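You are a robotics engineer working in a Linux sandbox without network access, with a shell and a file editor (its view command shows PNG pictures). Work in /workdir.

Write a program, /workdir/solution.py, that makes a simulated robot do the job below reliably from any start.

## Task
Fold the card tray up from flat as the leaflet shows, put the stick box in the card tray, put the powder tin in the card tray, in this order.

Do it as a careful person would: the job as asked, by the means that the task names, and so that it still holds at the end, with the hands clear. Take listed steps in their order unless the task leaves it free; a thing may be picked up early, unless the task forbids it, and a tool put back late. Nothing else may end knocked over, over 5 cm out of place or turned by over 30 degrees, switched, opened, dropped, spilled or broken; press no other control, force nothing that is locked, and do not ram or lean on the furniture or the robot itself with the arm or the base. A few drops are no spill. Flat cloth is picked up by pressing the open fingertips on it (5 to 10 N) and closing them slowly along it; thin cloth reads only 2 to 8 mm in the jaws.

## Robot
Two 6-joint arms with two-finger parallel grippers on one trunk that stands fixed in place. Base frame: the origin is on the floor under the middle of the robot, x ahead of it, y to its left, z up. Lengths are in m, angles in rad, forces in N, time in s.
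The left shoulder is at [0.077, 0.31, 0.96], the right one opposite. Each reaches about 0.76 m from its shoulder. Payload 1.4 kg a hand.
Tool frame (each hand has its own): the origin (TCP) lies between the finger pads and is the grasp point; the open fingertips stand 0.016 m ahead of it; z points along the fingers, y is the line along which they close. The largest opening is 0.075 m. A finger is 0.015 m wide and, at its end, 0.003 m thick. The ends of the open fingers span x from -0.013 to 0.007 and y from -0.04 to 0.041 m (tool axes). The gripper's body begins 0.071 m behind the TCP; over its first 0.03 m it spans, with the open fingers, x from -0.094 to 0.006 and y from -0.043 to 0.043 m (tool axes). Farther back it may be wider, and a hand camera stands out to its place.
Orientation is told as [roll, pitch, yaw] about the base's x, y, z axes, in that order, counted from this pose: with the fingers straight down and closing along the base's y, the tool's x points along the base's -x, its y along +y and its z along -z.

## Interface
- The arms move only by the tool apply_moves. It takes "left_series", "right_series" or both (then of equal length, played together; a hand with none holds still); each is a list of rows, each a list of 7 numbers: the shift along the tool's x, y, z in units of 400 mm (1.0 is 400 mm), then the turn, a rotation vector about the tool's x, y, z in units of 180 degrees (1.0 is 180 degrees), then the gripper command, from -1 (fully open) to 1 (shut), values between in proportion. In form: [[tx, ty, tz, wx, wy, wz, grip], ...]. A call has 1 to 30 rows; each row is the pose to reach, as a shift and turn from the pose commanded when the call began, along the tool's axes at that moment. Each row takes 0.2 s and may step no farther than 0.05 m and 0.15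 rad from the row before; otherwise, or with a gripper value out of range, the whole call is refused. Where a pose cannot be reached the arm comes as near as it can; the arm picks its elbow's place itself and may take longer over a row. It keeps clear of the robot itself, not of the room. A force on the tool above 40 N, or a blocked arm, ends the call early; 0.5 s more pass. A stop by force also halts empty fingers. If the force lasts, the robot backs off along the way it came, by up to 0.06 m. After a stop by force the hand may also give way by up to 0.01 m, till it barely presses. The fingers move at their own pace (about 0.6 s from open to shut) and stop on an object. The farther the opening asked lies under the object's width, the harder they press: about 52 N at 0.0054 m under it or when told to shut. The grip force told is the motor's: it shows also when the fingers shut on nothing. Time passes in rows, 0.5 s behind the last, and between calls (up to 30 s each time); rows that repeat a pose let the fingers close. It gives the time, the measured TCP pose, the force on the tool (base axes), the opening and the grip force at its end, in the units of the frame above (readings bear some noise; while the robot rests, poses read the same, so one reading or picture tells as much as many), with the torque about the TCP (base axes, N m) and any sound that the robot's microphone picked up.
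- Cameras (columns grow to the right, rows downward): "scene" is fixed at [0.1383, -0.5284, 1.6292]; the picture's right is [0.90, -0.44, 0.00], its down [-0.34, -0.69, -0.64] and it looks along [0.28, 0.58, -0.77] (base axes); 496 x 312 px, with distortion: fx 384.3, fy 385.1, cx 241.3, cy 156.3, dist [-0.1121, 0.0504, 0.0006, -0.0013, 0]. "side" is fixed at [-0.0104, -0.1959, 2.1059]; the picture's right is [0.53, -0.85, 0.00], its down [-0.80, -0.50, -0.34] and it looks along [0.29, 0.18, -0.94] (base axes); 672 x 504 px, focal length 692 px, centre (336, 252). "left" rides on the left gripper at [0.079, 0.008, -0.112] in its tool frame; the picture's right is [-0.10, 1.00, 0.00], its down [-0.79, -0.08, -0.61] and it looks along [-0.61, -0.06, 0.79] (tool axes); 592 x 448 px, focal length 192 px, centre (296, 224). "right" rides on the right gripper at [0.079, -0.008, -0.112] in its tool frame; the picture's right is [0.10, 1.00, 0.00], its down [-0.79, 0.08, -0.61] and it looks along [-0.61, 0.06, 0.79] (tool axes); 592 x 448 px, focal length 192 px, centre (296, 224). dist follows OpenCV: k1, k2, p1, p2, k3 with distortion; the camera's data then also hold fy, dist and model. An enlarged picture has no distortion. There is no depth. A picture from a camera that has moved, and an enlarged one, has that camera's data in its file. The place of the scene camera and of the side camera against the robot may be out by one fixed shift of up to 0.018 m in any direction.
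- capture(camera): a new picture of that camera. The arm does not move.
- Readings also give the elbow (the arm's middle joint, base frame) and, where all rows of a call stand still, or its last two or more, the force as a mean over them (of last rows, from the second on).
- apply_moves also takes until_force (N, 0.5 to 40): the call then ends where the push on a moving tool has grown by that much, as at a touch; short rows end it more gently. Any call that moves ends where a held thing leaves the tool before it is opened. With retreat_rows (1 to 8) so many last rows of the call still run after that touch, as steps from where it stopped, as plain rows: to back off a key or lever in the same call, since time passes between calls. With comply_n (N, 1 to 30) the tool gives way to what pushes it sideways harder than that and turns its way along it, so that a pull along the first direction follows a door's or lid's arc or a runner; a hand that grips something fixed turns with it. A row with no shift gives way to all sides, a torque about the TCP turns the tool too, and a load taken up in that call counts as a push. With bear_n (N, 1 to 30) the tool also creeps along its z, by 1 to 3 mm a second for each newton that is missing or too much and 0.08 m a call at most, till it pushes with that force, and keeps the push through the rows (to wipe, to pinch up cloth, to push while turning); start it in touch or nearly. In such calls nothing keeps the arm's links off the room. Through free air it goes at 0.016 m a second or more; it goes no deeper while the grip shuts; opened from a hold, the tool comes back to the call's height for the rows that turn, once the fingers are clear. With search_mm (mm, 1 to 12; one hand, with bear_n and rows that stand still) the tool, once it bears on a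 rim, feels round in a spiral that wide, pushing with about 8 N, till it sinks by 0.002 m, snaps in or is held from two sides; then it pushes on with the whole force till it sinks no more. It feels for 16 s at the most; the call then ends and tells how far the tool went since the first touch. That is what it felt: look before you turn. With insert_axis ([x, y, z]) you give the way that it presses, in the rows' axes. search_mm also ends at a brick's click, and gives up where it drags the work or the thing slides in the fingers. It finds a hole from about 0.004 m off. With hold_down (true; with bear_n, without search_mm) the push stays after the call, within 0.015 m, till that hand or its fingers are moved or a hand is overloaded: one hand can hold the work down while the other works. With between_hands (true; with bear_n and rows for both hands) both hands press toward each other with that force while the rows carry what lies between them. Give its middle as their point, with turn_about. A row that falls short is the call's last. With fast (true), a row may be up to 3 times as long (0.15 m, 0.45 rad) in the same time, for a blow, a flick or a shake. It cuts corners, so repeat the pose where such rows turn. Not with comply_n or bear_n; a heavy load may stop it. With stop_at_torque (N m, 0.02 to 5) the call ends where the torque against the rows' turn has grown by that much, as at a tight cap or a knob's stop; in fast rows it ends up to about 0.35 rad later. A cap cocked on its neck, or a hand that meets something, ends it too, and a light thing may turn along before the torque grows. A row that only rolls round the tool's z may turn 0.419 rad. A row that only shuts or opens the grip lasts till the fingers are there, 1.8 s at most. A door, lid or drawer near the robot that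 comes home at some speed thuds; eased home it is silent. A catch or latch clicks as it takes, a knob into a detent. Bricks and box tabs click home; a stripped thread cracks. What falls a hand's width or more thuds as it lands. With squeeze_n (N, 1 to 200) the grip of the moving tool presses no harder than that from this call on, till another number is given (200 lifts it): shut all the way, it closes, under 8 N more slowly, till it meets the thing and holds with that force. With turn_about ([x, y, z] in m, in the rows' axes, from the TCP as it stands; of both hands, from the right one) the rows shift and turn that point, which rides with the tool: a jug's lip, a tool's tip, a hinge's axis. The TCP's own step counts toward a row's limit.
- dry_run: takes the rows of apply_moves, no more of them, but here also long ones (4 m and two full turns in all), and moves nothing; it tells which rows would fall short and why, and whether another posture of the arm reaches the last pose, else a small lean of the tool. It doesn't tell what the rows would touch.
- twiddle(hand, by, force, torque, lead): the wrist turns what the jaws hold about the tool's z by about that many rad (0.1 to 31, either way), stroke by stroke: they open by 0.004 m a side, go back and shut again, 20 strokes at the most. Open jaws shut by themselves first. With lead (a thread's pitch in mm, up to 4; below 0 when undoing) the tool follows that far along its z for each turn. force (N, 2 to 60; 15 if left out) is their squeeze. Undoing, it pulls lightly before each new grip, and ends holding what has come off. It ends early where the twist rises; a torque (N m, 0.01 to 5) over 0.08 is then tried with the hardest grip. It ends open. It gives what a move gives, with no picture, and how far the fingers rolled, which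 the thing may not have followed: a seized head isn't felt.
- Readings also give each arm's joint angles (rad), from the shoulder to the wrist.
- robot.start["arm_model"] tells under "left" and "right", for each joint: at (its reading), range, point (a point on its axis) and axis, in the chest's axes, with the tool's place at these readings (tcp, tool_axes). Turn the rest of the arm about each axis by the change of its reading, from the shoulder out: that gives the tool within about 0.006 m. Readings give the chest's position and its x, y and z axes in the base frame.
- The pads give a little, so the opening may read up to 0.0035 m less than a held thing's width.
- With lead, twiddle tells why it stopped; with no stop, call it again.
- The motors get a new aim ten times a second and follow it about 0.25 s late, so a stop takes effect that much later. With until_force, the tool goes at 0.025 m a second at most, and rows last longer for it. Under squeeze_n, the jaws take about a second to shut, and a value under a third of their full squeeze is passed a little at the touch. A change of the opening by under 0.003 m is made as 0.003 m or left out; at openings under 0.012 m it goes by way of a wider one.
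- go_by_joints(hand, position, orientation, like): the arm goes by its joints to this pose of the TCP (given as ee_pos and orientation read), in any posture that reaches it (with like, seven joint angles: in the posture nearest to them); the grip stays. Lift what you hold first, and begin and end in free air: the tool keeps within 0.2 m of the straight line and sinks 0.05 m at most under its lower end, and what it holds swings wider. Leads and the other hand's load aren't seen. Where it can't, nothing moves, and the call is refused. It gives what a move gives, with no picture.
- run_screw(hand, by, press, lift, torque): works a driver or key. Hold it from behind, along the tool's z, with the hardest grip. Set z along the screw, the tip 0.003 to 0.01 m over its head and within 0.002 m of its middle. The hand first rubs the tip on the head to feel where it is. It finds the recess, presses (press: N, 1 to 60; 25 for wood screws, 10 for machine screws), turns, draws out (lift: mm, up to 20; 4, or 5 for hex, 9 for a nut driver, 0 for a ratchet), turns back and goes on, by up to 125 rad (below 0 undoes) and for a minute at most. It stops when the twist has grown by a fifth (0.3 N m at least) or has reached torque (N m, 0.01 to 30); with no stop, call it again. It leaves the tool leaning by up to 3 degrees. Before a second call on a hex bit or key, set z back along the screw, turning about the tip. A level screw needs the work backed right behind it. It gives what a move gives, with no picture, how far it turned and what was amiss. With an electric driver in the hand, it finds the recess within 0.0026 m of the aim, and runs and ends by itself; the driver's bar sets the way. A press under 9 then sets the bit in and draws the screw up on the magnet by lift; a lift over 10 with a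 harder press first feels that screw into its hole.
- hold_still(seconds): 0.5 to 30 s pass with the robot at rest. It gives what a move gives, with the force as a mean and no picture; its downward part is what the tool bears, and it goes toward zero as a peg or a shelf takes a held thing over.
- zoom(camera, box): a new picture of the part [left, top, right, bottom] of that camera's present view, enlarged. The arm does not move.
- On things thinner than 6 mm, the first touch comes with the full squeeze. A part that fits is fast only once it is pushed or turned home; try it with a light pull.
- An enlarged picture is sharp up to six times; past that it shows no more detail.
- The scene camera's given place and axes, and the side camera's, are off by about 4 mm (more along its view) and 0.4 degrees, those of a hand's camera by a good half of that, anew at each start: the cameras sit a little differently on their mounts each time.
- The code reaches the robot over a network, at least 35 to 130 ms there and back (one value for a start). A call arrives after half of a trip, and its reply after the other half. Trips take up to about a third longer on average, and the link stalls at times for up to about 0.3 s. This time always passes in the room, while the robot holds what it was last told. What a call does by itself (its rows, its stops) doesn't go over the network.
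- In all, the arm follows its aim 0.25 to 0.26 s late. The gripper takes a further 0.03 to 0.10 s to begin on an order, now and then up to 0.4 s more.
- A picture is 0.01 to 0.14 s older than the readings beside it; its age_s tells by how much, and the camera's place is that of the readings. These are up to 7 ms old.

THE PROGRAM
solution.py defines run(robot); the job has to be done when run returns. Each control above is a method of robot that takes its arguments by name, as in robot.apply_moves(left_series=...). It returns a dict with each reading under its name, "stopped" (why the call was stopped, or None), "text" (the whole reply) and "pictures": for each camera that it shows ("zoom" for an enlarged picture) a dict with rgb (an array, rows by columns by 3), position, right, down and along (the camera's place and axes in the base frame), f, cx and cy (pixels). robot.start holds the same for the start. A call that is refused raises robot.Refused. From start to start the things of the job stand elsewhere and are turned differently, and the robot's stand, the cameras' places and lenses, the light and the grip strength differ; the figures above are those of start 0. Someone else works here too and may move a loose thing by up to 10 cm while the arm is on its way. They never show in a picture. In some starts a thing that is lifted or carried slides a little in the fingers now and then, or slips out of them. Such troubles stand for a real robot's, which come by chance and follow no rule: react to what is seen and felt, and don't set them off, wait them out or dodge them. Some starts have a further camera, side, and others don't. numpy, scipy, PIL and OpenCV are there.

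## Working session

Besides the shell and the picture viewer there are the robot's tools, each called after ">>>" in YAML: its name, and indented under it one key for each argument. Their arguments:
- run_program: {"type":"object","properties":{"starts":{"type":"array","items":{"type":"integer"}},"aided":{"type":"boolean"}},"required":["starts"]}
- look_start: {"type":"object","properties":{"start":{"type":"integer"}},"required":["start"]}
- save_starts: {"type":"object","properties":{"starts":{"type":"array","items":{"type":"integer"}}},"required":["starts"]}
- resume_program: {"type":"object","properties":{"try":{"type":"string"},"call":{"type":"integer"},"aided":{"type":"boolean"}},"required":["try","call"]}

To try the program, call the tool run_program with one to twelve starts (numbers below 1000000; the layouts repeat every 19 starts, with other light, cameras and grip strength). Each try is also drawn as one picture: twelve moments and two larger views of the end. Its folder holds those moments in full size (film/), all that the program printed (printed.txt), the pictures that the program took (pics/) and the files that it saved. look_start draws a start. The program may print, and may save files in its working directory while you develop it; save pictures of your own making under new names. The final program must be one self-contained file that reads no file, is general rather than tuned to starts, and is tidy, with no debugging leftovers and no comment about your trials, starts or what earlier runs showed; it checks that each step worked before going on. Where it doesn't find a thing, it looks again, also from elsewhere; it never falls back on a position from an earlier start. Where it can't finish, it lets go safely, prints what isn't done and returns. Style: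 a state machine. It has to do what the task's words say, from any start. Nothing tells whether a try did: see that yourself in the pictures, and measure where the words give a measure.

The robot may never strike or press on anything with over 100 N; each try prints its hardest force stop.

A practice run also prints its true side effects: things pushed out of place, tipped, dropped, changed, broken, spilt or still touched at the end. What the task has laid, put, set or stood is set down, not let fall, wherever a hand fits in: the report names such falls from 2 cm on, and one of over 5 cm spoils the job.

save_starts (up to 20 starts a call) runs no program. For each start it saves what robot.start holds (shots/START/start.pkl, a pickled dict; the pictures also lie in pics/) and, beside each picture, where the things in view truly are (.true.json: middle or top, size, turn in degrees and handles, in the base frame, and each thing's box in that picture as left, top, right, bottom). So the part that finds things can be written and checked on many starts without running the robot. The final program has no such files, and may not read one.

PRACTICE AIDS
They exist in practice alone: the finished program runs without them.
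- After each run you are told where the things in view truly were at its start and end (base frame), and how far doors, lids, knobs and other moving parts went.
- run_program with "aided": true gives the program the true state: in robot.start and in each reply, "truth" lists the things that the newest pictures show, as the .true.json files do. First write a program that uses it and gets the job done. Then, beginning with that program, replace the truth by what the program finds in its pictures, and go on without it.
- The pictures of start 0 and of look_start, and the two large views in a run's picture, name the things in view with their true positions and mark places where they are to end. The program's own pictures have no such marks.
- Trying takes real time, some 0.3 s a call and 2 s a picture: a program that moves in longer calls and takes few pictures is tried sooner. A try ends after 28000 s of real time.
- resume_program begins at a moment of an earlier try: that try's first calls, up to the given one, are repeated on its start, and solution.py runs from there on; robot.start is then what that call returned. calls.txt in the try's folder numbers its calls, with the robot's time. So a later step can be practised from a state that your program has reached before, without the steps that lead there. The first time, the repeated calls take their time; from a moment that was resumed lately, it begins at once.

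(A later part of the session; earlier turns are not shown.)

```bash
cd /workdir && cat src/e_job.py | head -420
```

```text
# ---------------------------------------------------------------------------------- the hands

CRAMPED = -12


class Hands:
    """Carries out plans: one hand pins or holds the tray while the other makes a stroke."""

    def __init__(self, arms, world, eyes):
        self.arms, self.world, self.eyes = arms, world, eyes
        self.holder = self.hold = None
        self.begun = []

    def goal(self, hand, way):
        return goal_of(self.world.tray, way, self.eyes.error(hand, goal_of(self.world.tray, way)))

    def move(self, hand, ways):
        arms, rows = self.arms, []
        for number, way in enumerate(ways, 1):
            rows += arms.line(rows[-1] if rows else arms.goal[hand], self.goal(hand, way), way.pace)
            if way.wait or number == len(ways):
                arms.play(hand, rows)
                rows = []
            if way.wait:
                arms.call('hold_still', seconds=way.wait)

    @staticmethod
    def parking(hand):
        return Goal(vec(0.28, -0.34 * END[hand], 0.94), stance(-30 * END[hand]), 0)

    def lookouts(self, hand):
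        """Poses from which the hand's camera overlooks the table; the last one lies beside the tray."""
        side = vec(1, -END[hand], 1)
        yield Goal(side * (0.27, 0.17, 1.0), DOWN, OPEN)
        yield Goal(side * (0.35, 0.2, 1.0), stance(0, -12 * U), 0)
        yield Goal(side * (0.37, 0.36, 1.0), stance(0, -12 * U), 0)
        yield Goal(self.world.tray.pos * (0.7, 1, 1) + side * (0.12, 0.28, 0.21), stance(0, -20 * U), 0)

    def room(self, hand, q, opening):
        """How freely, in mm, an arm would stand at these joint angles, with the other one where it is."""
        other, balls = self.arms.goal[OTHER[hand]], arm_balls(hand, q, opening)
        standing = arm_balls(OTHER[hand], joints(OTHER[hand], other.pos, other.rot), other.opening)
        return np.min([self.world.clearance(balls, self.world.obstacles()), own_room(q, balls), 1000 * arm_gap(balls, standing)], 0)

    def travel(self, hand, goal):
        """Through free air, by the joints: straight there if that is clear, else higher or by the parking place."""
        start, park, routes = self.arms.goal[hand], self.parking(hand), []
        raised = [g._replace(pos=g.pos + 0.04 * Z) for g in (start, goal)]
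        for via in ([], raised, [park], [raised[0], park, raised[1]]):
            knots = [within_range(joints(hand, g.pos, g.rot)) for g in (start, *via, goal)]
            q = np.vstack([np.linspace(a, b, math.ceil(np.linalg.norm(b - a) / 0.07) + 2)[1:]
                           for a, b in zip(knots, knots[1:])])
            room = self.room(hand, q, goal.opening)
            routes.append((room.min(), q))
            if room.min() >= min(room[0], room[-1], ROOMY) - 2:
                break
        q = max(routes, key=lambda route: route[0])[1]
        self.arms.play(hand, [Goal(pos, rot, goal.opening) for pos, rot in zip(*limbs(hand, q)[2:])])
        self.arms.anchor(hand)

    def park(self, hand):
        self.arms.squeeze[hand] = FIRM
        if math.dist(self.arms.goal[hand].pos, self.parking(hand).pos) > 0.001:
            self.travel(hand, self.parking(hand))

    def height(self, hand):
        return 1000 * (self.arms.goal[hand].pos - self.world.tray.pos)[2] + self.eyes.error(hand)[2]

    def let_go(self, hand, aside=0 * Z):
        """Eases off, sets down and releases what it holds, rises clear of the walls and parks."""
        arms = self.arms
        if hand == self.holder:
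            self.holder = self.hold = None
        arms.nudge(hand)
        if arms.holds(hand) and arms.opening(hand) > 18:
            with contextlib.suppress(Trouble):
                arms.nudge(hand, Z * min(0, 20 - self.height(hand)), pace=4)
        if arms.holds(hand):
            arms.nudge(hand, aside, min(OPEN, arms.opening(hand) + 48 + 2 * np.linalg.norm(aside)), 4)
            arms.call('hold_still', seconds=0.5)
        with contextlib.suppress(Trouble):
            arms.nudge(hand, Z * max(0, 105 - self.height(hand)))
        self.park(hand)

    def unpin(self):
        if self.holder:
            self.let_go(self.holder)
            self.eyes.expect()

    def pin(self, hand, way):
        if hand != self.holder or not same_hold(way, self.hold):
            self.unpin()
            self.park(OTHER[hand])
            gripping = way.at[2] > 20
            light = way._replace(force=0 * Z, opening=50 if gripping else way.opening, pace=12)
            self.hover(hand, light._replace(at=way.at * vec(1, 1, 0) + 85 * Z))
            if gripping:
                self.move(hand, [light, light._replace(opening=0, wait=0.5)])
                if not self.arms.holds(hand):
                    raise Trouble('the fingers missed the wall')
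            else:
                self.move(hand, [light._replace(at=way.at + 12 * Z), light._replace(pace=2)])
                way = way._replace(at=way.at + self.arms.held_up(hand))
            self.eyes.expect()
        self.holder, self.hold = hand, way
        self.move(hand, [way])

    def hover(self, hand, way):
        """Goes to a way in free air, and follows the tray till it is seen to lie as thought."""
        tray = self.world.tray
        for _ in range(4):
            goal = self.goal(hand, way)
            self.travel(hand, goal)
            self.eyes.look(hand)
            if math.dist(tray.pos, self.world.tray.pos) > 0.03:
                break
            if math.dist(self.goal(hand, way).pos, goal.pos) < 0.008:
                return
        raise Trouble('the tray is not where it was')

    def begin(self, plan):
        """Pins the tray and brings the working hand to its stroke's second way. Gives that hand."""
        self.begun = [way for way in (plan.ways[0], plan.pin) if way]
        if plan.room < CRAMPED:
            raise Trouble('there is no room for the hands')
        if plan.pin:
            self.pin(OTHER[plan.hand], plan.pin)
        else:
            self.unpin()
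            self.park(OTHER[plan.hand])
        self.hover(plan.hand, plan.ways[0])
        self.move(plan.hand, plan.ways[:2])
        self.eyes.look(plan.hand)
        return plan.hand

    def work(self, plan):
        self.move(self.begin(plan), plan.ways[2:])

    def inspect(self, hand):
        """Takes a thorough look at the tray from before its end, as near the middle as the other arm allows."""
        def merit(way):
            room = self.room(hand, joints(hand, *self.goal(hand, way)[:2]), 0)
            return min(room, ROOMY) - (abs(way.at[0]) + way.at[1] + way.at[2]) / 20

        ways = [Way(vec(END[hand] * u, v, z), stance(90, -lean * V), 0) for u in (60, 90, 120, 150, 190, 230)
                for v, lean in ((-55, 18), (0, 12), (50, 4)) for z in (145, 200)]
        self.travel(hand, self.goal(hand, max(ways, key=merit)))
        self.eyes.look(hand, thoroughly=True)
        self.park(hand)

    def check(self, hand, folds):
        """Sees whether a stroke has left these folds."""
        self.eyes.expect(folds)
        self.inspect(hand)


# ---------------------------------------------------------------------------------- the job

class Job:
    """A state machine: each state is a method, and what is seen after it decides on the next."""

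    TRIES = 6

    def __init__(self, robot):
        self.arms, self.world = Arms(robot), World()
        self.eyes = Eyes(self.arms, self.world)
        self.hands = Hands(self.arms, self.world, self.eyes)
        self.cleared, self.seated, self.set_down, self.attempt = set(), set(), set(), 0

    def run(self):
        state, visits = self.next_state(), Counter()
        while state and visits[state] < self.TRIES * (4 if state == (self.recover,) else 1):
            self.attempt = visits[state]
            visits[state] += 1
            self.hands.begun = []
            try:
                state[0](*state[1:])
                state = self.next_state()
            except Trouble as trouble:
                print(f'{state[0].__name__}: {trouble}')
                self.world.failed += self.hands.begun * isinstance(trouble, Blocked)
                state = (self.recover,)
        self.finish()

    def varied(self, *values):
        """A step that has to be done again is done a little differently."""
        return values[self.attempt % len(values)]

    def next_state(self):
        world, folds = self.world, self.world.folds
        if world.bench is None:
            return self.survey,
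        if not world.folded():
            for name in world.in_the_way(world.bench):
                if name not in self.cleared:
                    return self.clear_away, name
            if min(folds['wall', -1], folds['wall', 1]) < 12:
                return self.crease_walls,
            if world.off_bench() > 40:
                return self.move_tray,
        for sv in (-1, 1):
            if folds['wall', sv] < 74:
                return self.fold_wall, sv
        for su in (1, -1):
            if not world.latched(su):
                for sv in (-1, 1):
                    if folds['ear', su, sv] < (74 if folds['outer', su] < 30 else 60):
                        return self.fold_ear, su, sv
                return (self.raise_end if folds['outer', su] < 30 else self.roll_end), su
            if su not in self.seated:
                return self.seat_end, su
        if not self.packed(BOX) or not self.packed(TIN) and world.packing_place(TIN).pos[0] > 66:
            return self.pack, BOX
        return None if self.packed(TIN) else (self.pack, TIN)

    def packed(self, name):
        return name in self.set_down and self.world.inside(name)

    def survey(self):
        """Finds the blank, the leaflet, the table's edges and the two things, and chooses where to fold."""
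        arms, world, eyes = self.arms, self.world, self.eyes
        sights = []
        for lookouts in zip(*map(self.hands.lookouts, HANDS)):
            for hand, lookout in zip(HANDS, lookouts):
                arms.play(hand, arms.line(arms.goal[hand], lookout, 30))
            sights += [eyes.look(hand) for hand in HANDS]
            if len(sights) > 2:
                world.things[LEAFLET], world.rims = find_leaflet(sights, world.tray)[1], find_rims(sights, world.tray)
                if all(eyes.locate(name, sights, 0.6) for name in SIZES):
                    return world.choose_bench()
        raise Trouble('the box or the tin is not to be seen')

    def clear_away(self, name):
        self.carry(name, self.world.in_tray(self.world.free_place(name, self.world.bench)[1]))
        self.cleared.add(name)

    def crease_walls(self):
        """Lifts the blank against one pinned wall and lays it down by the other, which creases both."""
        world, hands = self.world, self.hands
        plans = {sv: world.plan(lift_strokes(sv, self.varied(6, 4, 8)), WALL_PINS[-sv], [lifted_floor(world.tray, sv)])
                 for sv in world.stiff_walls() if lift_gap(world.tray, sv) > 0.005 - 0.003 * self.attempt}
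        sv = max(plans, key=lambda side: plans[side].score, default=None)
        if sv is None or plans[sv].room < 0 and math.dist(world.tray.pos, world.lifting_place().pos) > 0.025:
            return self.slide_blank()
        hand, ways = plans[sv].hand, plans[sv].ways
        hands.move(hands.begin(plans[sv]), ways[2:4])
        table = self.arms.held_up(hand)
        hands.move(hand, [way._replace(at=way.at + table) for way in ways[4:]])
        self.eyes.expect({('wall', sv): 0, ('wall', -sv): 0})
        if not self.arms.holds(hand):
            raise Trouble('the edge slipped off the finger')
        hands.unpin()
        grip = ways[-1]._replace(force=0 * Z, wait=0)
        hinge = vec(grip.at[0], -sv * FLOOR_V, 30)
        hands.move(hand, [grip._replace(at=hinge + 2 * FLOOR_V * swung(sv * V, Z, angle)) for angle in (35, 20, 0)])
        self.eyes.expect({('wall', sv): 90, ('wall', -sv): 28}, 15)
        self.drag(hand, sv, 50)

    def slide_blank(self):
        world, place = self.world, self.world.lifting_place()
        plan = world.plan(slide_strokes(world.in_tray(place).pos))
        self.hands.work(plan)
        world.tray = between(world.tray, place, 0.8)
        self.eyes.expect(slide=30)
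        self.hands.check(plan.hand, {})

    def move_tray(self):
        plan = self.world.plan(drag_strokes(self.world.folds))
        sv = int(np.sign(plan.ways[-1].at[1]))
        rest = self.world.folds['wall', sv]
        self.hands.work(plan)
        self.eyes.expect({('wall', sv): 90}, 15)
        if not self.arms.holds(plan.hand):
            raise Trouble('the fingers missed the wall')
        self.drag(plan.hand, sv, rest)

    def drag(self, hand, sv, rest):
        """Slides the tray to the bench by the wall in this hand, which will spring back to `rest`."""
        arms, world, eyes = self.arms, self.world, self.eyes
        self.hands.inspect(OTHER[hand])
        for _ in range(3):
            start, held, rows = world.tray, arms.goal[hand], []
            bench = world.bench._replace(pos=world.bench.pos * (1, 1, 0) + start.pos * Z)
            for share in np.linspace(0, 1, math.ceil(world.off_bench() / 8) + 1):
                place = between(start, bench, share)
                spin = place.rot @ start.rot.T
                goal = Goal(place.pos + spin @ (held.pos - start.pos), spin @ held.rot, 0)
                q = joints(hand, goal.pos, goal.rot)
                room = own_room(q, arm_balls(hand, q, 0))
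                if rows and room < min(rows[0][2] - 1, 12):
                    break
                rows.append((goal, place, room))
            if len(rows) < 4:
                break
            world.tray = rows[-1][1]
            eyes.expect(slide=20)
            arms.play(hand, [goal for goal, _, _ in rows])
            self.hands.inspect(OTHER[hand])
        self.hands.let_go(hand, (90 - rest) / 2.2 * sv * world.tray.rot[:, 1])
        self.hands.check(hand, {('wall', sv): rest})

    def fold_wall(self, sv):
        world = self.world
        swept = [block for angle in (90, 115, 145) for block in panel_blocks(world.tray, world.folds | {('wall', sv): angle}).values()]
        plan = world.plan(wall_strokes(sv, world.folds), FLOOR_PINS, swept)
        self.hands.work(plan)
        self.hands.check(plan.hand, {('wall', sv): 85, ('ear', -1, sv): -10, ('ear', 1, sv): -10})

    def fold_ear(self, su, sv):
        angle = self.world.wall_angle()
        strokes = ear_strokes(su, sv, self.world.folds | {('wall', sv): angle}, 148)
        plan = self.world.plan(strokes, wall_grips([sv], angle), held=self.hands.hold)
        self.hands.work(plan)
        self.hands.check(plan.hand, {('ear', su, sv): 86})

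    def raise_end(self, su):
        """The holding hand tips the tray a little, so that a finger gets under the flat end flap."""
        hands = self.hands
        plan = self.world.plan(raise_strokes(su), wall_grips((-1, 1), self.world.wall_angle()), held=hands.hold)
        hand = hands.begin(plan)
        level, tip, pivot = plan.pin._replace(force=0 * Z, pace=6), turn(-su * V * math.radians(4)), -su * FLOOR_U * U
        hands.move(OTHER[hand], [level, level._replace(at=pivot + tip @ (level.at - pivot) + 12 * Z, stance=tip @ level.stance)])
        hands.move(hand, plan.ways[2:3])
        hands.move(OTHER[hand], [level, plan.pin])
        hands.move(hand, plan.ways[3:])
        hands.check(hand, dict(zip(FLAPS[su], (50, 17, 2))))

    def roll_end(self, su):
        """After the pinch, the fingers slide down the double wall in a light grip, which sinks the tabs."""
        hands = self.hands
        plan = self.world.plan(roll_strokes(su, self.world.folds), wall_grips((-1, 1), 90), held=hands.hold)
        hand, pinch, clicks = plan.hand, plan.ways[-1]._replace(wait=0.5), self.arms.clicks
        self.seated.discard(su)
        hands.work(plan)
        self.arms.squeeze[hand] = GENTLE
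        hands.move(hand, [pinch, pinch._replace(force=-10 * Z), pinch._replace(force=-15 * Z)])
        hands.let_go(hand)
        hands.check(hand, dict(zip(FLAPS[su], (90, 82, 97) if self.arms.clicks > clicks else (52, 55, 60))))

    def seat_end(self, su):
        plan = self.world.plan(seat_strokes(su))
        self.hands.work(plan)
        self.hands.check(plan.hand, {})
        self.seated.add(su)

    def pack(self, name):
        self.set_down.discard(name)
        self.carry(name, self.world.packing_place(name))
        self.set_down.add(name)

    def carry(self, name, end):
        """Picks a thing up, sets it down and looks for it there. If it slips out, it is taken to lie under the hand."""
        arms, world, hands = self.arms, self.world, self.hands
        plan = self.approach(name, end)
        hand, thing = plan.hand, world.things[name]
        arms.squeeze[hand] = GENTLE
        hands.move(hand, plan.ways[:3])
        if arms.opening(hand) < 15:
            raise Trouble(f'the fingers missed the {name}')
        try:
            hands.move(hand, plan.ways[3:4])
            hands.travel(hand, hands.goal(hand, plan.ways[4]))
            if world.folded():
                self.eyes.look(hand)
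            hands.move(hand, plan.ways[4:])
        finally:
            world.things[name] = thing._replace(pos=arms.pose(hand)[0] * (1, 1, 0) + thing.pos * Z)
        self.seek(name, hand)
        hands.park(hand)

    def approach(self, name, end):
        """Follows a thing till it is seen to lie under the open hand. Gives the plan for carrying it."""
        world, hands, reached = self.world, self.hands, None
        hands.unpin()
        for _ in range(5):
            plan = world.plan(carry_strokes(name, world.in_tray(world.things[name]), end), touched=[name])
            if plan.room < CRAMPED:
                raise Trouble(f'the {name} is out of reach')
            above = hands.goal(plan.hand, plan.ways[0])
            if reached and reached[0] == plan.hand and math.dist(above.pos, reached[1]) < 0.012:
                return plan
            hands.park(OTHER[plan.hand])
            hands.travel(plan.hand, above)
            self.seek(name, plan.hand)
            reached = plan.hand, above.pos
        raise Trouble(f'the {name} does not stay in one place')

    def seek(self, name, hand):
        """Looks for a thing from where this hand is, then with both hands from the lookouts."""
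        view = self.eyes.view(hand)
        if any(self.eyes.locate(name, [(view, view.camera(self.eyes.error(hand)))], span) for span in (0.025, 0.13)):
            return
        sights = []
        for lookouts in zip(*map(self.hands.lookouts, HANDS)):
            for each, lookout in zip(HANDS, lookouts):
                self.hands.travel(each, lookout._replace(opening=0))
            sights += [self.eyes.look(each) for each in HANDS]
            if self.eyes.locate(name, sights, 0.5):
                return
        raise Trouble(f'the {name} is not to be seen')

    def recover(self):
        """Frees both hands, the working one first, and looks at the tray afresh."""
        if self.world.bench is not None:
            for hand in sorted(HANDS, key=lambda each: each == self.hands.holder):
                self.hands.let_go(hand)
            fast = self.world.fast_folds()
            self.eyes.expect({hinge: angle for hinge, angle in self.world.folds.items() if not fast.get(hinge)}, 15)
            for hand in HANDS:
                self.hands.inspect(hand)

    def finish(self):
        for hand in HANDS * (self.world.bench is not None):
            with contextlib.suppress(Trouble):
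                self.hands.let_go(hand)
        undone = [f'the {name} is not in the tray' for name in SIZES if not self.packed(name)]
        undone = ['the tray is not folded'] * (not self.world.folded()) + undone
        print('Not done: ' + '; '.join(undone) if undone else 'Done.')
```

```bash
cd /workdir && sed -n 120,190p src/d_sight.py; cat src/y_truth.py; cat tools/seek.py tools/tintest.py tools/mkthings.py tools/mk.sh
```

```text
        shift = search([(view, view.camera(NO_ERROR, tool))], OPEN_FINGERS, shifts, [0], 0.25)[0][1].pos
    return -shift


def find_thing(sight, name, places):
    """How well the box or the tin was seen, and its block."""
    _, near = search([sight], TOPS[name], places, range(0, 180, 15) if name == BOX else [0], 4)[0]
    yaws = heading(near.rot[:, 0]) + np.arange(-10, 11, 2) if name == BOX else [0]
    score, foot = search([sight], TOPS[name], grid(near.pos, 0.001, 0.014, 0.014, 0), yaws, 1.5)[0]
    return score, Block(foot.pos + SIZES[name] * Z / 2000, foot.rot, SIZES[name] / 2000)


def find_leaflet(sights, tray):
    """The leaflet leans behind the blank."""
    places = grid(tray.pos + 0.25 * U, 0.012, 0.2, 0.3, 0)
    score, foot = search(sights, LEAFLET_FOOT, places, range(-144, -35, 3), 9)[0]
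    return score, Block(foot.pos + foot.rot @ LEAFLET_UP * LEAFLET_SIZE[2] / 2000,
                        foot.rot @ np.stack([U, np.cross(LEAFLET_UP, U), LEAFLET_UP], 1), LEAFLET_SIZE / 2000)


def find_rims(sights, tray):
    """Those of the table's front and side edges that are in sight, as frames whose v points off the table."""
    def rim(yaw):
        return search(sights, TABLE_RIM, tray.pos + np.outer(np.arange(0.08, 0.7, 0.005), yawed(yaw) @ V), [yaw], 6)[0]

    tables = [[rim(yaw + side) for side in (0, 90, 180)] for yaw in range(-50, 51)]
    return [frame for score, frame in max(tables, key=lambda table: sum(score for score, _ in table)) if score > 0.15]


# ---------------------------------------------------------------------------------- following the tray

# Short pieces of the tray's edges. Each is a band between two `rims`, which are one line at a crease.
Edges = namedtuple('Edges', 'rims along outward panel fluted')
Match = namedtuple('Match', 'seen rims pixels normal offsets strength worth')
PIECE = 0.009
NAMES = list(panels(dict.fromkeys(HINGES, 0)))
CUT_SIDES = {'wall': (1,), 'ear': (1, 2, 3, 4, 5), 'outer': (0, 2), 'inner': (0, 1, 2)}


def tray_edges(folds):
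    rows = []

    def add(start, end, across, outward, tabs=False, fluted=False):
        count = round(math.dist(start, end) / PIECE)
        middles = start + np.outer((np.arange(count) + 0.5) / count, end - start)
        middles += tabs * 0.0032 * np.outer(abs(abs(middles[:, 1]) - 0.035) < 0.013, outward)
        rows.append(np.hstack([middles + across, middles - across,
                               np.tile([*(end - start) / count, *outward, NAMES.index(name), fluted], (count, 1))]))

    for name, (corners, axes) in panels(folds).items():
        ahead, hinge, normal = axes.T
        for side in CUT_SIDES.get(name[0], ()):
            start, end = corners[side], corners[(side + 1) % len(corners)]
            step, tabs = unit(end - start) @ axes, (name[0], side) == ('inner', 1)
            add(start, end, normal * CARD / 2000, hinge * step[0] - ahead * step[1], tabs, side < 3 and not tabs)
        if name in folds:
            half = min(folds[name], 120) / 2
            for depth in (1 / math.cos(math.radians(half)), -1):
                shift = swung(normal, ahead, half) * depth * CARD / 2000
                add(corners[0] + shift, corners[1 if name[0] == 'ear' else 3] + shift, 0 * Z, 0 * Z)
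        else:
            for su, sv in itertools.product((-1, 1), repeat=2):
                add(vec(su * 102.3, sv * 21.3, CARD) / 1000, vec(su * 102.3, sv * 49.2, CARD) / 1000, 0.0023 * U, Z)
    rows = np.vstack(rows)
    return Edges(rows[:, :6].reshape(-1, 2, 3), rows[:, 6:9], rows[:, 9:12], rows[:, 12].astype(int), rows[:, 13] > 0)


def behind_card(points, eye, sheets, reach):
    """Which rays from the eye meet one of the sheets before `reach` times the way to the points."""
    hidden, rays = np.zeros(len(points), bool), points - eye
    for corners, axes in sheets:


# ---- dev only: logging against the truth, resume
import re, pickle, os, json, glob, copy, time, traceback
np.set_printoptions(precision=3, suppress=True, linewidth=160)
OLD={}
exec(open('/workdir/dev/lib0.py').read()+open('/workdir/dev/vis0.py').read(),OLD)
STATE=None; STOP_AFTER=None; SLOW=(); MAX_TROUBLE=4
I=lambda v:np.round(v).astype(int)
def say(*a): open('out.txt','a').write(re.sub(r' +',' ',' '.join(str(x) for x in a).replace('array','').replace('np.float64','')).replace('[ ','[')+'\n')
def plain(x):
    if isinstance(x,tuple) and hasattr(x,'_fields'): return ('NT',type(x).__name__,[plain(v) for v in x])
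    if isinstance(x,dict): return {k:plain(v) for k,v in x.items()}
    if isinstance(x,(list,tuple)): return type(x)(plain(v) for v in x)
    return copy.copy(x)
def rich(x):
    if isinstance(x,tuple) and len(x)==3 and isinstance(x[0],str) and x[0]=='NT': return globals()[x[1]](*[rich(v) for v in x[2]])
    if isinstance(x,dict): return {k:rich(v) for k,v in x.items()}
    if isinstance(x,(list,tuple)): return type(x)(rich(v) for v in x)
    return copy.copy(x)
def parts(j): return dict(job=j,arms=j.arms,world=j.world,eyes=j.eyes,hands=j.hands)
def snap(j): return plain({n:{k:v for k,v in vars(o).items() if k not in('robot','reading','arms','world','eyes','hands')} for n,o in parts(j).items()})
def restore(j,st):
    for n,o in parts(j).items(): vars(o).update(rich(st[n]))
def true_folds(T):
    a={}; fl=-1 if T['card tray']['yaw']>0 else 1
    for n,t in T.items():
        if 'now' not in t or not n.startswith('card tray'): continue
        w=n.split()[2:]; su=fl*(1 if 'right' in w else -1); sv=fl*(1 if 'back' in w else -1)
        a[('ear',su,sv) if 'ear' in w else ('outer',su) if 'outer' in w else ('inner',su) if 'inner' in w else ('top',su) if 'top' in w else ('wall',sv)]=t['now']
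    return a
def fold_text(a):
    d=lambda *k:'%d'%round(a[k]) if k in a else '?'
    return ('W %s %s'%(d('wall',-1),d('wall',1))+''.join(' %s e %s %s o %s %s %s'%('LR'[su>0],d('ear',su,-1),d('ear',su,1),d('outer',su),d('top',su),d('inner',su)) for su in (-1,1))).replace(' o 0 0 0','').replace(' L e 0 0 R',' R').replace(' R e 0 0','')
class Spy:
    def __init__(s,robot): s.r=robot; s.start=robot.start; s.Refused=robot.Refused; s.n=0; s.log=[]; s.T=OLD['truth'](robot.start); s.marks={}; s.looks=[]; s.state=''; s.bad=0
    def __getattr__(s,name):
        def f(**k):
            s.n+=1; r=getattr(s.r,name)(**k); s.T.update(OLD['truth'](r)); q={a:b for a,b in r.items() if a!='truth'}
            if r.get('pictures'): q['pictures']={c:{a:b for a,b in p.items() if a!='rgb'} for c,p in r['pictures'].items()}
            s.log.append(dict(n=s.n,name=name,r=q,T=dict(s.T),state=s.state,goal=plain(J.arms.goal)))
            if r.get('heard'): say(' ',s.n,'HEARD',r['heard'])
            for key in r:
                if 'reach' in key or 'clear' in key: say(' ',s.n,key,str(r[key])[-90:])
            return r
        return f
class Enough(Exception): pass
def wrap(cls,name):
    def deco(f):
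        old=getattr(cls,name); g=lambda s,*a,**k:f(old,s,*a,**k); g.__name__=name; setattr(cls,name,g)
    return deco
def belief_error(lim=7):
    T=SPY.T
    if not T or J.world.tray is None or FAKE: return ''
    c,R=OLD['tray_truth'](T); t=J.world.tray; d=I((t.pos-c)@R*1000); yaw=math.degrees(rotvec(R.T@t.rot)[2]); tf=true_folds(T); F=dict(J.world.folds)
    for a in (tf,F):
        for su in (-1,1):
            if ('top',su) in a: a['top',su]+=a.pop(('inner',su),0)
    tf={k:v for k,v in tf.items() if k in F}
    bad=[f"{k[0][0]}{''.join('-+'[x>0] for x in k[1:])}={F[k]:.0f}/{tf[k]:.0f}" for k in tf if abs(F[k]-tf[k])>(lim if k[0] in('wall','outer') else 2*lim)]
    off=d-vars(SPY).get('d0',d); SPY.d0=d-off*.85
    if abs(off).max()>8: bad.append(f'tray{I(off)}')
    for n in SIZES:
        if n in J.world.things and n in T and math.dist(J.world.things[n].pos[:2]-t.pos[:2]+c[:2],T[n]['centre'][:2])>.02 and lim<7 and SPY.state[:4] in('surv','pack','clea'): bad.append(f"{n}{I(1000*(J.world.things[n].pos-t.pos+c-T[n]['centre']))}")
    return 'ERR '+' '.join(bad) if bad else ''
def status():
    T=SPY.T
    if not T or FAKE: t=J.world.tray; return fold_text(J.world.folds)+f' @{I(t.pos[:2]*1000)} {heading(t.rot[:,1]):.0f}' if t else ''
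    c,R=OLD['tray_truth'](T); return fold_text(true_folds(T))+f" @{I(c[:2]*1000)} {heading(R[:,1]):.0f}"+(f" tilt {T['card tray']['tilt']}" if T['card tray']['tilt']>1 else '')
def instrument():
    for name in 'survey clear_away slide_blank crease_walls move_tray fold_wall fold_ear raise_end roll_end seat_end pack recover'.split():
        @wrap(Job,name)
        def _(old,s,*a):
            SPY.marks[SPY.n]=snap(s); SPY.state=old.__name__+''.join(' '+str(x) for x in a); n=SPY.n; SPY.plan=''
            try: old(s,*a)
            except Trouble as t:
                say(n,SPY.state,SPY.plan,'TROUBLE',SPY.n,t,'|',status()); SPY.bad+=1
                if SPY.bad>=MAX_TROUBLE: raise Enough()
                raise
            say(n,SPY.state,SPY.plan,'|',status(),belief_error(6))
            if STOP_AFTER and SPY.state.startswith(STOP_AFTER): raise Enough()
    @wrap(Hands,'begin')
    def _(old,s,p):
        st=lambda w:f"{I(w.at[:2])}{round(heading(-w.stance[:,0]))}{I(np.degrees(-w.stance[:2,2]))}"
        SPY.plan=f"room {p.room:.0f} {p.hand[0]} {st(p.ways[1])}"+(f" pin {st(p.pin)}" if p.pin else ''); return old(s,p)
    @wrap(Eyes,'look')
    def _(old,s,h,**k):
        SPY.looks.append((SPY.n+1,h,snap(J)|k)); r=old(s,h,**k); e=belief_error(12); key=re.sub(r'[-\d ]','',e)
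        if e and key!=vars(SPY).get('lasterr'): say('   ',SPY.n,h[0],e)
        SPY.lasterr=key; return r
    @wrap(Hands,'move')
    def _(old,s,h,ways,**o):
        if not(SLOW and SPY.state.startswith(SLOW) and len(ways)>3): return old(s,h,ways,**o)
        for w in ways:
            old(s,h,[w],**o); p,R=s.arms.pose(h); er=s.eyes.error(h); dp,E=er[:3]/1000,turn(np.radians(er[3:])); c,Rt=s.world.tray
            say('  ',SPY.n,h[0],I(w.at),I(Rt.T@((p+dp-c)*1000+R@TIP+E@R@(w.point-TIP))-w.at),'F',I(Rt.T@s.arms.reading[h+'_force']),'w%.0f'%s.arms.opening(h),status())
def main(j): j.run()
def run(robot):
    global SPY,J,FAKE
    FAKE=type(robot).__name__=='Fake'; SPY=Spy(robot); J=Job(SPY); t=time.time(); c=time.process_time()
    if STATE:
        L=pickle.load(open(glob.glob(f'/workdir/runs/{STATE[0]}/log.pkl')[0],'rb')); restore(J,L['marks'][STATE[1]]); SPY.n=STATE[1]; SPY.T=[e for e in L['log'] if e['n']==STATE[1]][0]['T']|SPY.T
    if not hasattr(Job,'done_'): instrument(); Job.done_=1
    try: main(J)
    except Enough: pass
    except Exception: say(traceback.format_exc()[-900:])
    finally:
        SPY.marks[SPY.n]=snap(J); say('END',SPY.n,'sim %.0f real %.0f cpu %.0f'%(J.arms.reading['time_s'],time.time()-t,time.process_time()-c))
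        if not FAKE: pickle.dump(dict(log=SPY.log,marks=SPY.marks,looks=SPY.looks),open('log.pkl','wb'))
"""seek.py name RUN:from-to ... : scores at the true place and best elsewhere for each capture"""
exec(open('/workdir/tools/vis.py').read())
name={'t':TIN,'b':BOX}[sys.argv[1]]; ims=[]
for a in sys.argv[2:]:
    run,rg=a.split(':'); lo,hi=map(int,rg.split('-')); L=pickle.load(open(f'/workdir/runs/{run}/log.pkl','rb')); R={}
    for e in L['log']:
        if 'left_ee_pos' in e['r']: last=e['r']
        R[e['n']]=last
    st=rich(L['marks'][min(k for k in L['marks'] if k>=hi)]); W=World(); vars(W).update(st['world']); W.faults=st['eyes'].get('faults',W.faults)
    for e,h,v,s,f in captures(run):
        if not lo<=e['n']<=hi: continue
        r=R[e['n']]; v=v(); cam=v.camera(fault_slopes(h,vec(*r[h+'_ee_pos']),OLD['from_rpy'](r[h+'_orientation']))@W.faults); p=vec(*e['T'][name]['centre'])*(1,1,0)+W.tray.pos*Z
        if not np.isfinite(v.at(cam,p[None]+.02*Z)).all(): print(e['n'],h,'hidden'); continue
        s,b=find_thing((v,cam),name,grid(p,.005,.025,.025,0)); s2,b2=find_thing((v,cam),name,grid(p,.005,.15,.15,0)); d=math.dist(cam.pos,p)/3
        print(e['n'],h,p,'%.2f'%(s-d),I(1000*(b.pos-p)[:2]),'wide %.2f'%(s2-d),I(1000*(b2.pos-p)[:2]),'table %.3f leaflet %.3f'%(W.on_table(p),W.before_leaflet(p)))
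        ims.append(v.rgb[...,::-1].copy()); cv2.putText(ims[-1],str(e['n']),(5,25),0,.8,(255,0,0),2)
sheet(ims[:6],3,w=480)
exec(open('/workdir/tools/vis.py').read())
from multiprocessing import Pool
cv2.setNumThreads(1)
A=AROUND[:30]
N={'t':TIN,'b':BOX}[sys.argv[1]]
P={'now':TOPS[N]}
if len(sys.argv)>2: exec(open(sys.argv[2]).read())
def one(x):
    name,v,c,W,T=x
    if N not in T: return None
    t=T[N][0]; vis=np.isfinite(v.at(c,t+.022*Z+.026*A)[:,0]).mean(); o=f'{name:26s} d{math.dist(c.pos,t):.2f} vis{vis:.1f}'; R=[]
    places=grid(W.tray.pos,.005 if N==TIN else .008,.6,.6,0); places=places[(W.on_table(places)>-.02)&(W.before_leaflet(places)>.01)&(abs(places[:,0]-.52)<.34)]
    near=np.linalg.norm((places-t)[:,:2],axis=1)<(.03 if N==TIN else .12)
    for k,p in P.items():
        TOPS[N]=p; a,b=find_thing((v,c),N,grid(t*(1,1,0)+W.tray.pos*Z,.005,.02,.02,0)); f,fb=find_thing((v,c),N,places[~near]); a-=math.dist(c.pos,b.pos)/3; f-=math.dist(c.pos,fb.pos)/3; o+=f' | {a:.2f} {f:.2f} {1000*math.dist(b.pos[:2],t[:2]):2.0f}'; R.append((a,f))
    return o,vis,math.dist(c.pos,t),R
R=[r for r in Pool(2).imap(one,thing_set()) if r]
for o,vis,d,r in R:
    if vis>.9 and d<.33 and r[0][0]<CONVINCING[N]+.08 or r[0][1]>CONVINCING[N]: print(o)
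print('true 10/50',np.percentile([r[3] for r in R if r[1]>.9 and r[2]<.55],[10,25,50],axis=0)[:,:,0].T)
F=np.array([r[3] for r in R])[:,:,1]; print(list(P),'false 50/90/max',np.percentile(F,[50,90,100],axis=0).T)
"""mkthings.py RUN...: stores views in which box/tin should be visible"""
exec(open('/workdir/tools/vis.py').read())
for run in sys.argv[1:]:
    run=os.path.basename(run); caps=list(captures(run)); L=pickle.load(open(f'/workdir/runs/{run}/log.pkl','rb')); E={}; last=None
    for e in L['log']:
        if 'left_ee_pos' in e['r']: last=e['r']
        E[e['n']]=last
    final=rich(L['marks'][max(L['marks'])]); out=[]
    for k,(e,h,v,s,f) in enumerate(caps):
        if not (e['state'][:4]=='surv' and k<10 or s is None): continue
        nx=next((c[3] for c in caps[k+1:] if c[3]),final); r=E[e['n']]; v=v()
        err=fault_slopes(h,vec(*r[h+'_ee_pos']),OLD['from_rpy'](r[h+'_orientation']))@nx['eyes']['faults']
        W=dict(nx['world'],rims=final['world']['rims'],things=final['world']['things']|nx['world']['things'])
        d=dict(vars(v)); d['tones']=v.tones.astype(np.float16); d['rgb']=cv2.imencode('.jpg',v.rgb[...,::-1],[1,95])[1]
        out.append(plain(dict(v=d,cam=v.camera(err),W=W,T={n:e['T'][n] for n in (BOX,TIN,'card tray') if n in e['T']},name=f"{run[:3]}s{run.split('start')[1]}@{e['n']}{h[0]}",close=s is None)))
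    pickle.dump(out,open(f'/workdir/dev/things2/{run}.pkl','wb'))
#!/bin/bash
# mk.sh ["python lines appended"]
cd /workdir; cat src/[a-y]_*.py > solution.py; echo "$1" >> solution.py; python3 -m py_compile solution.py
```

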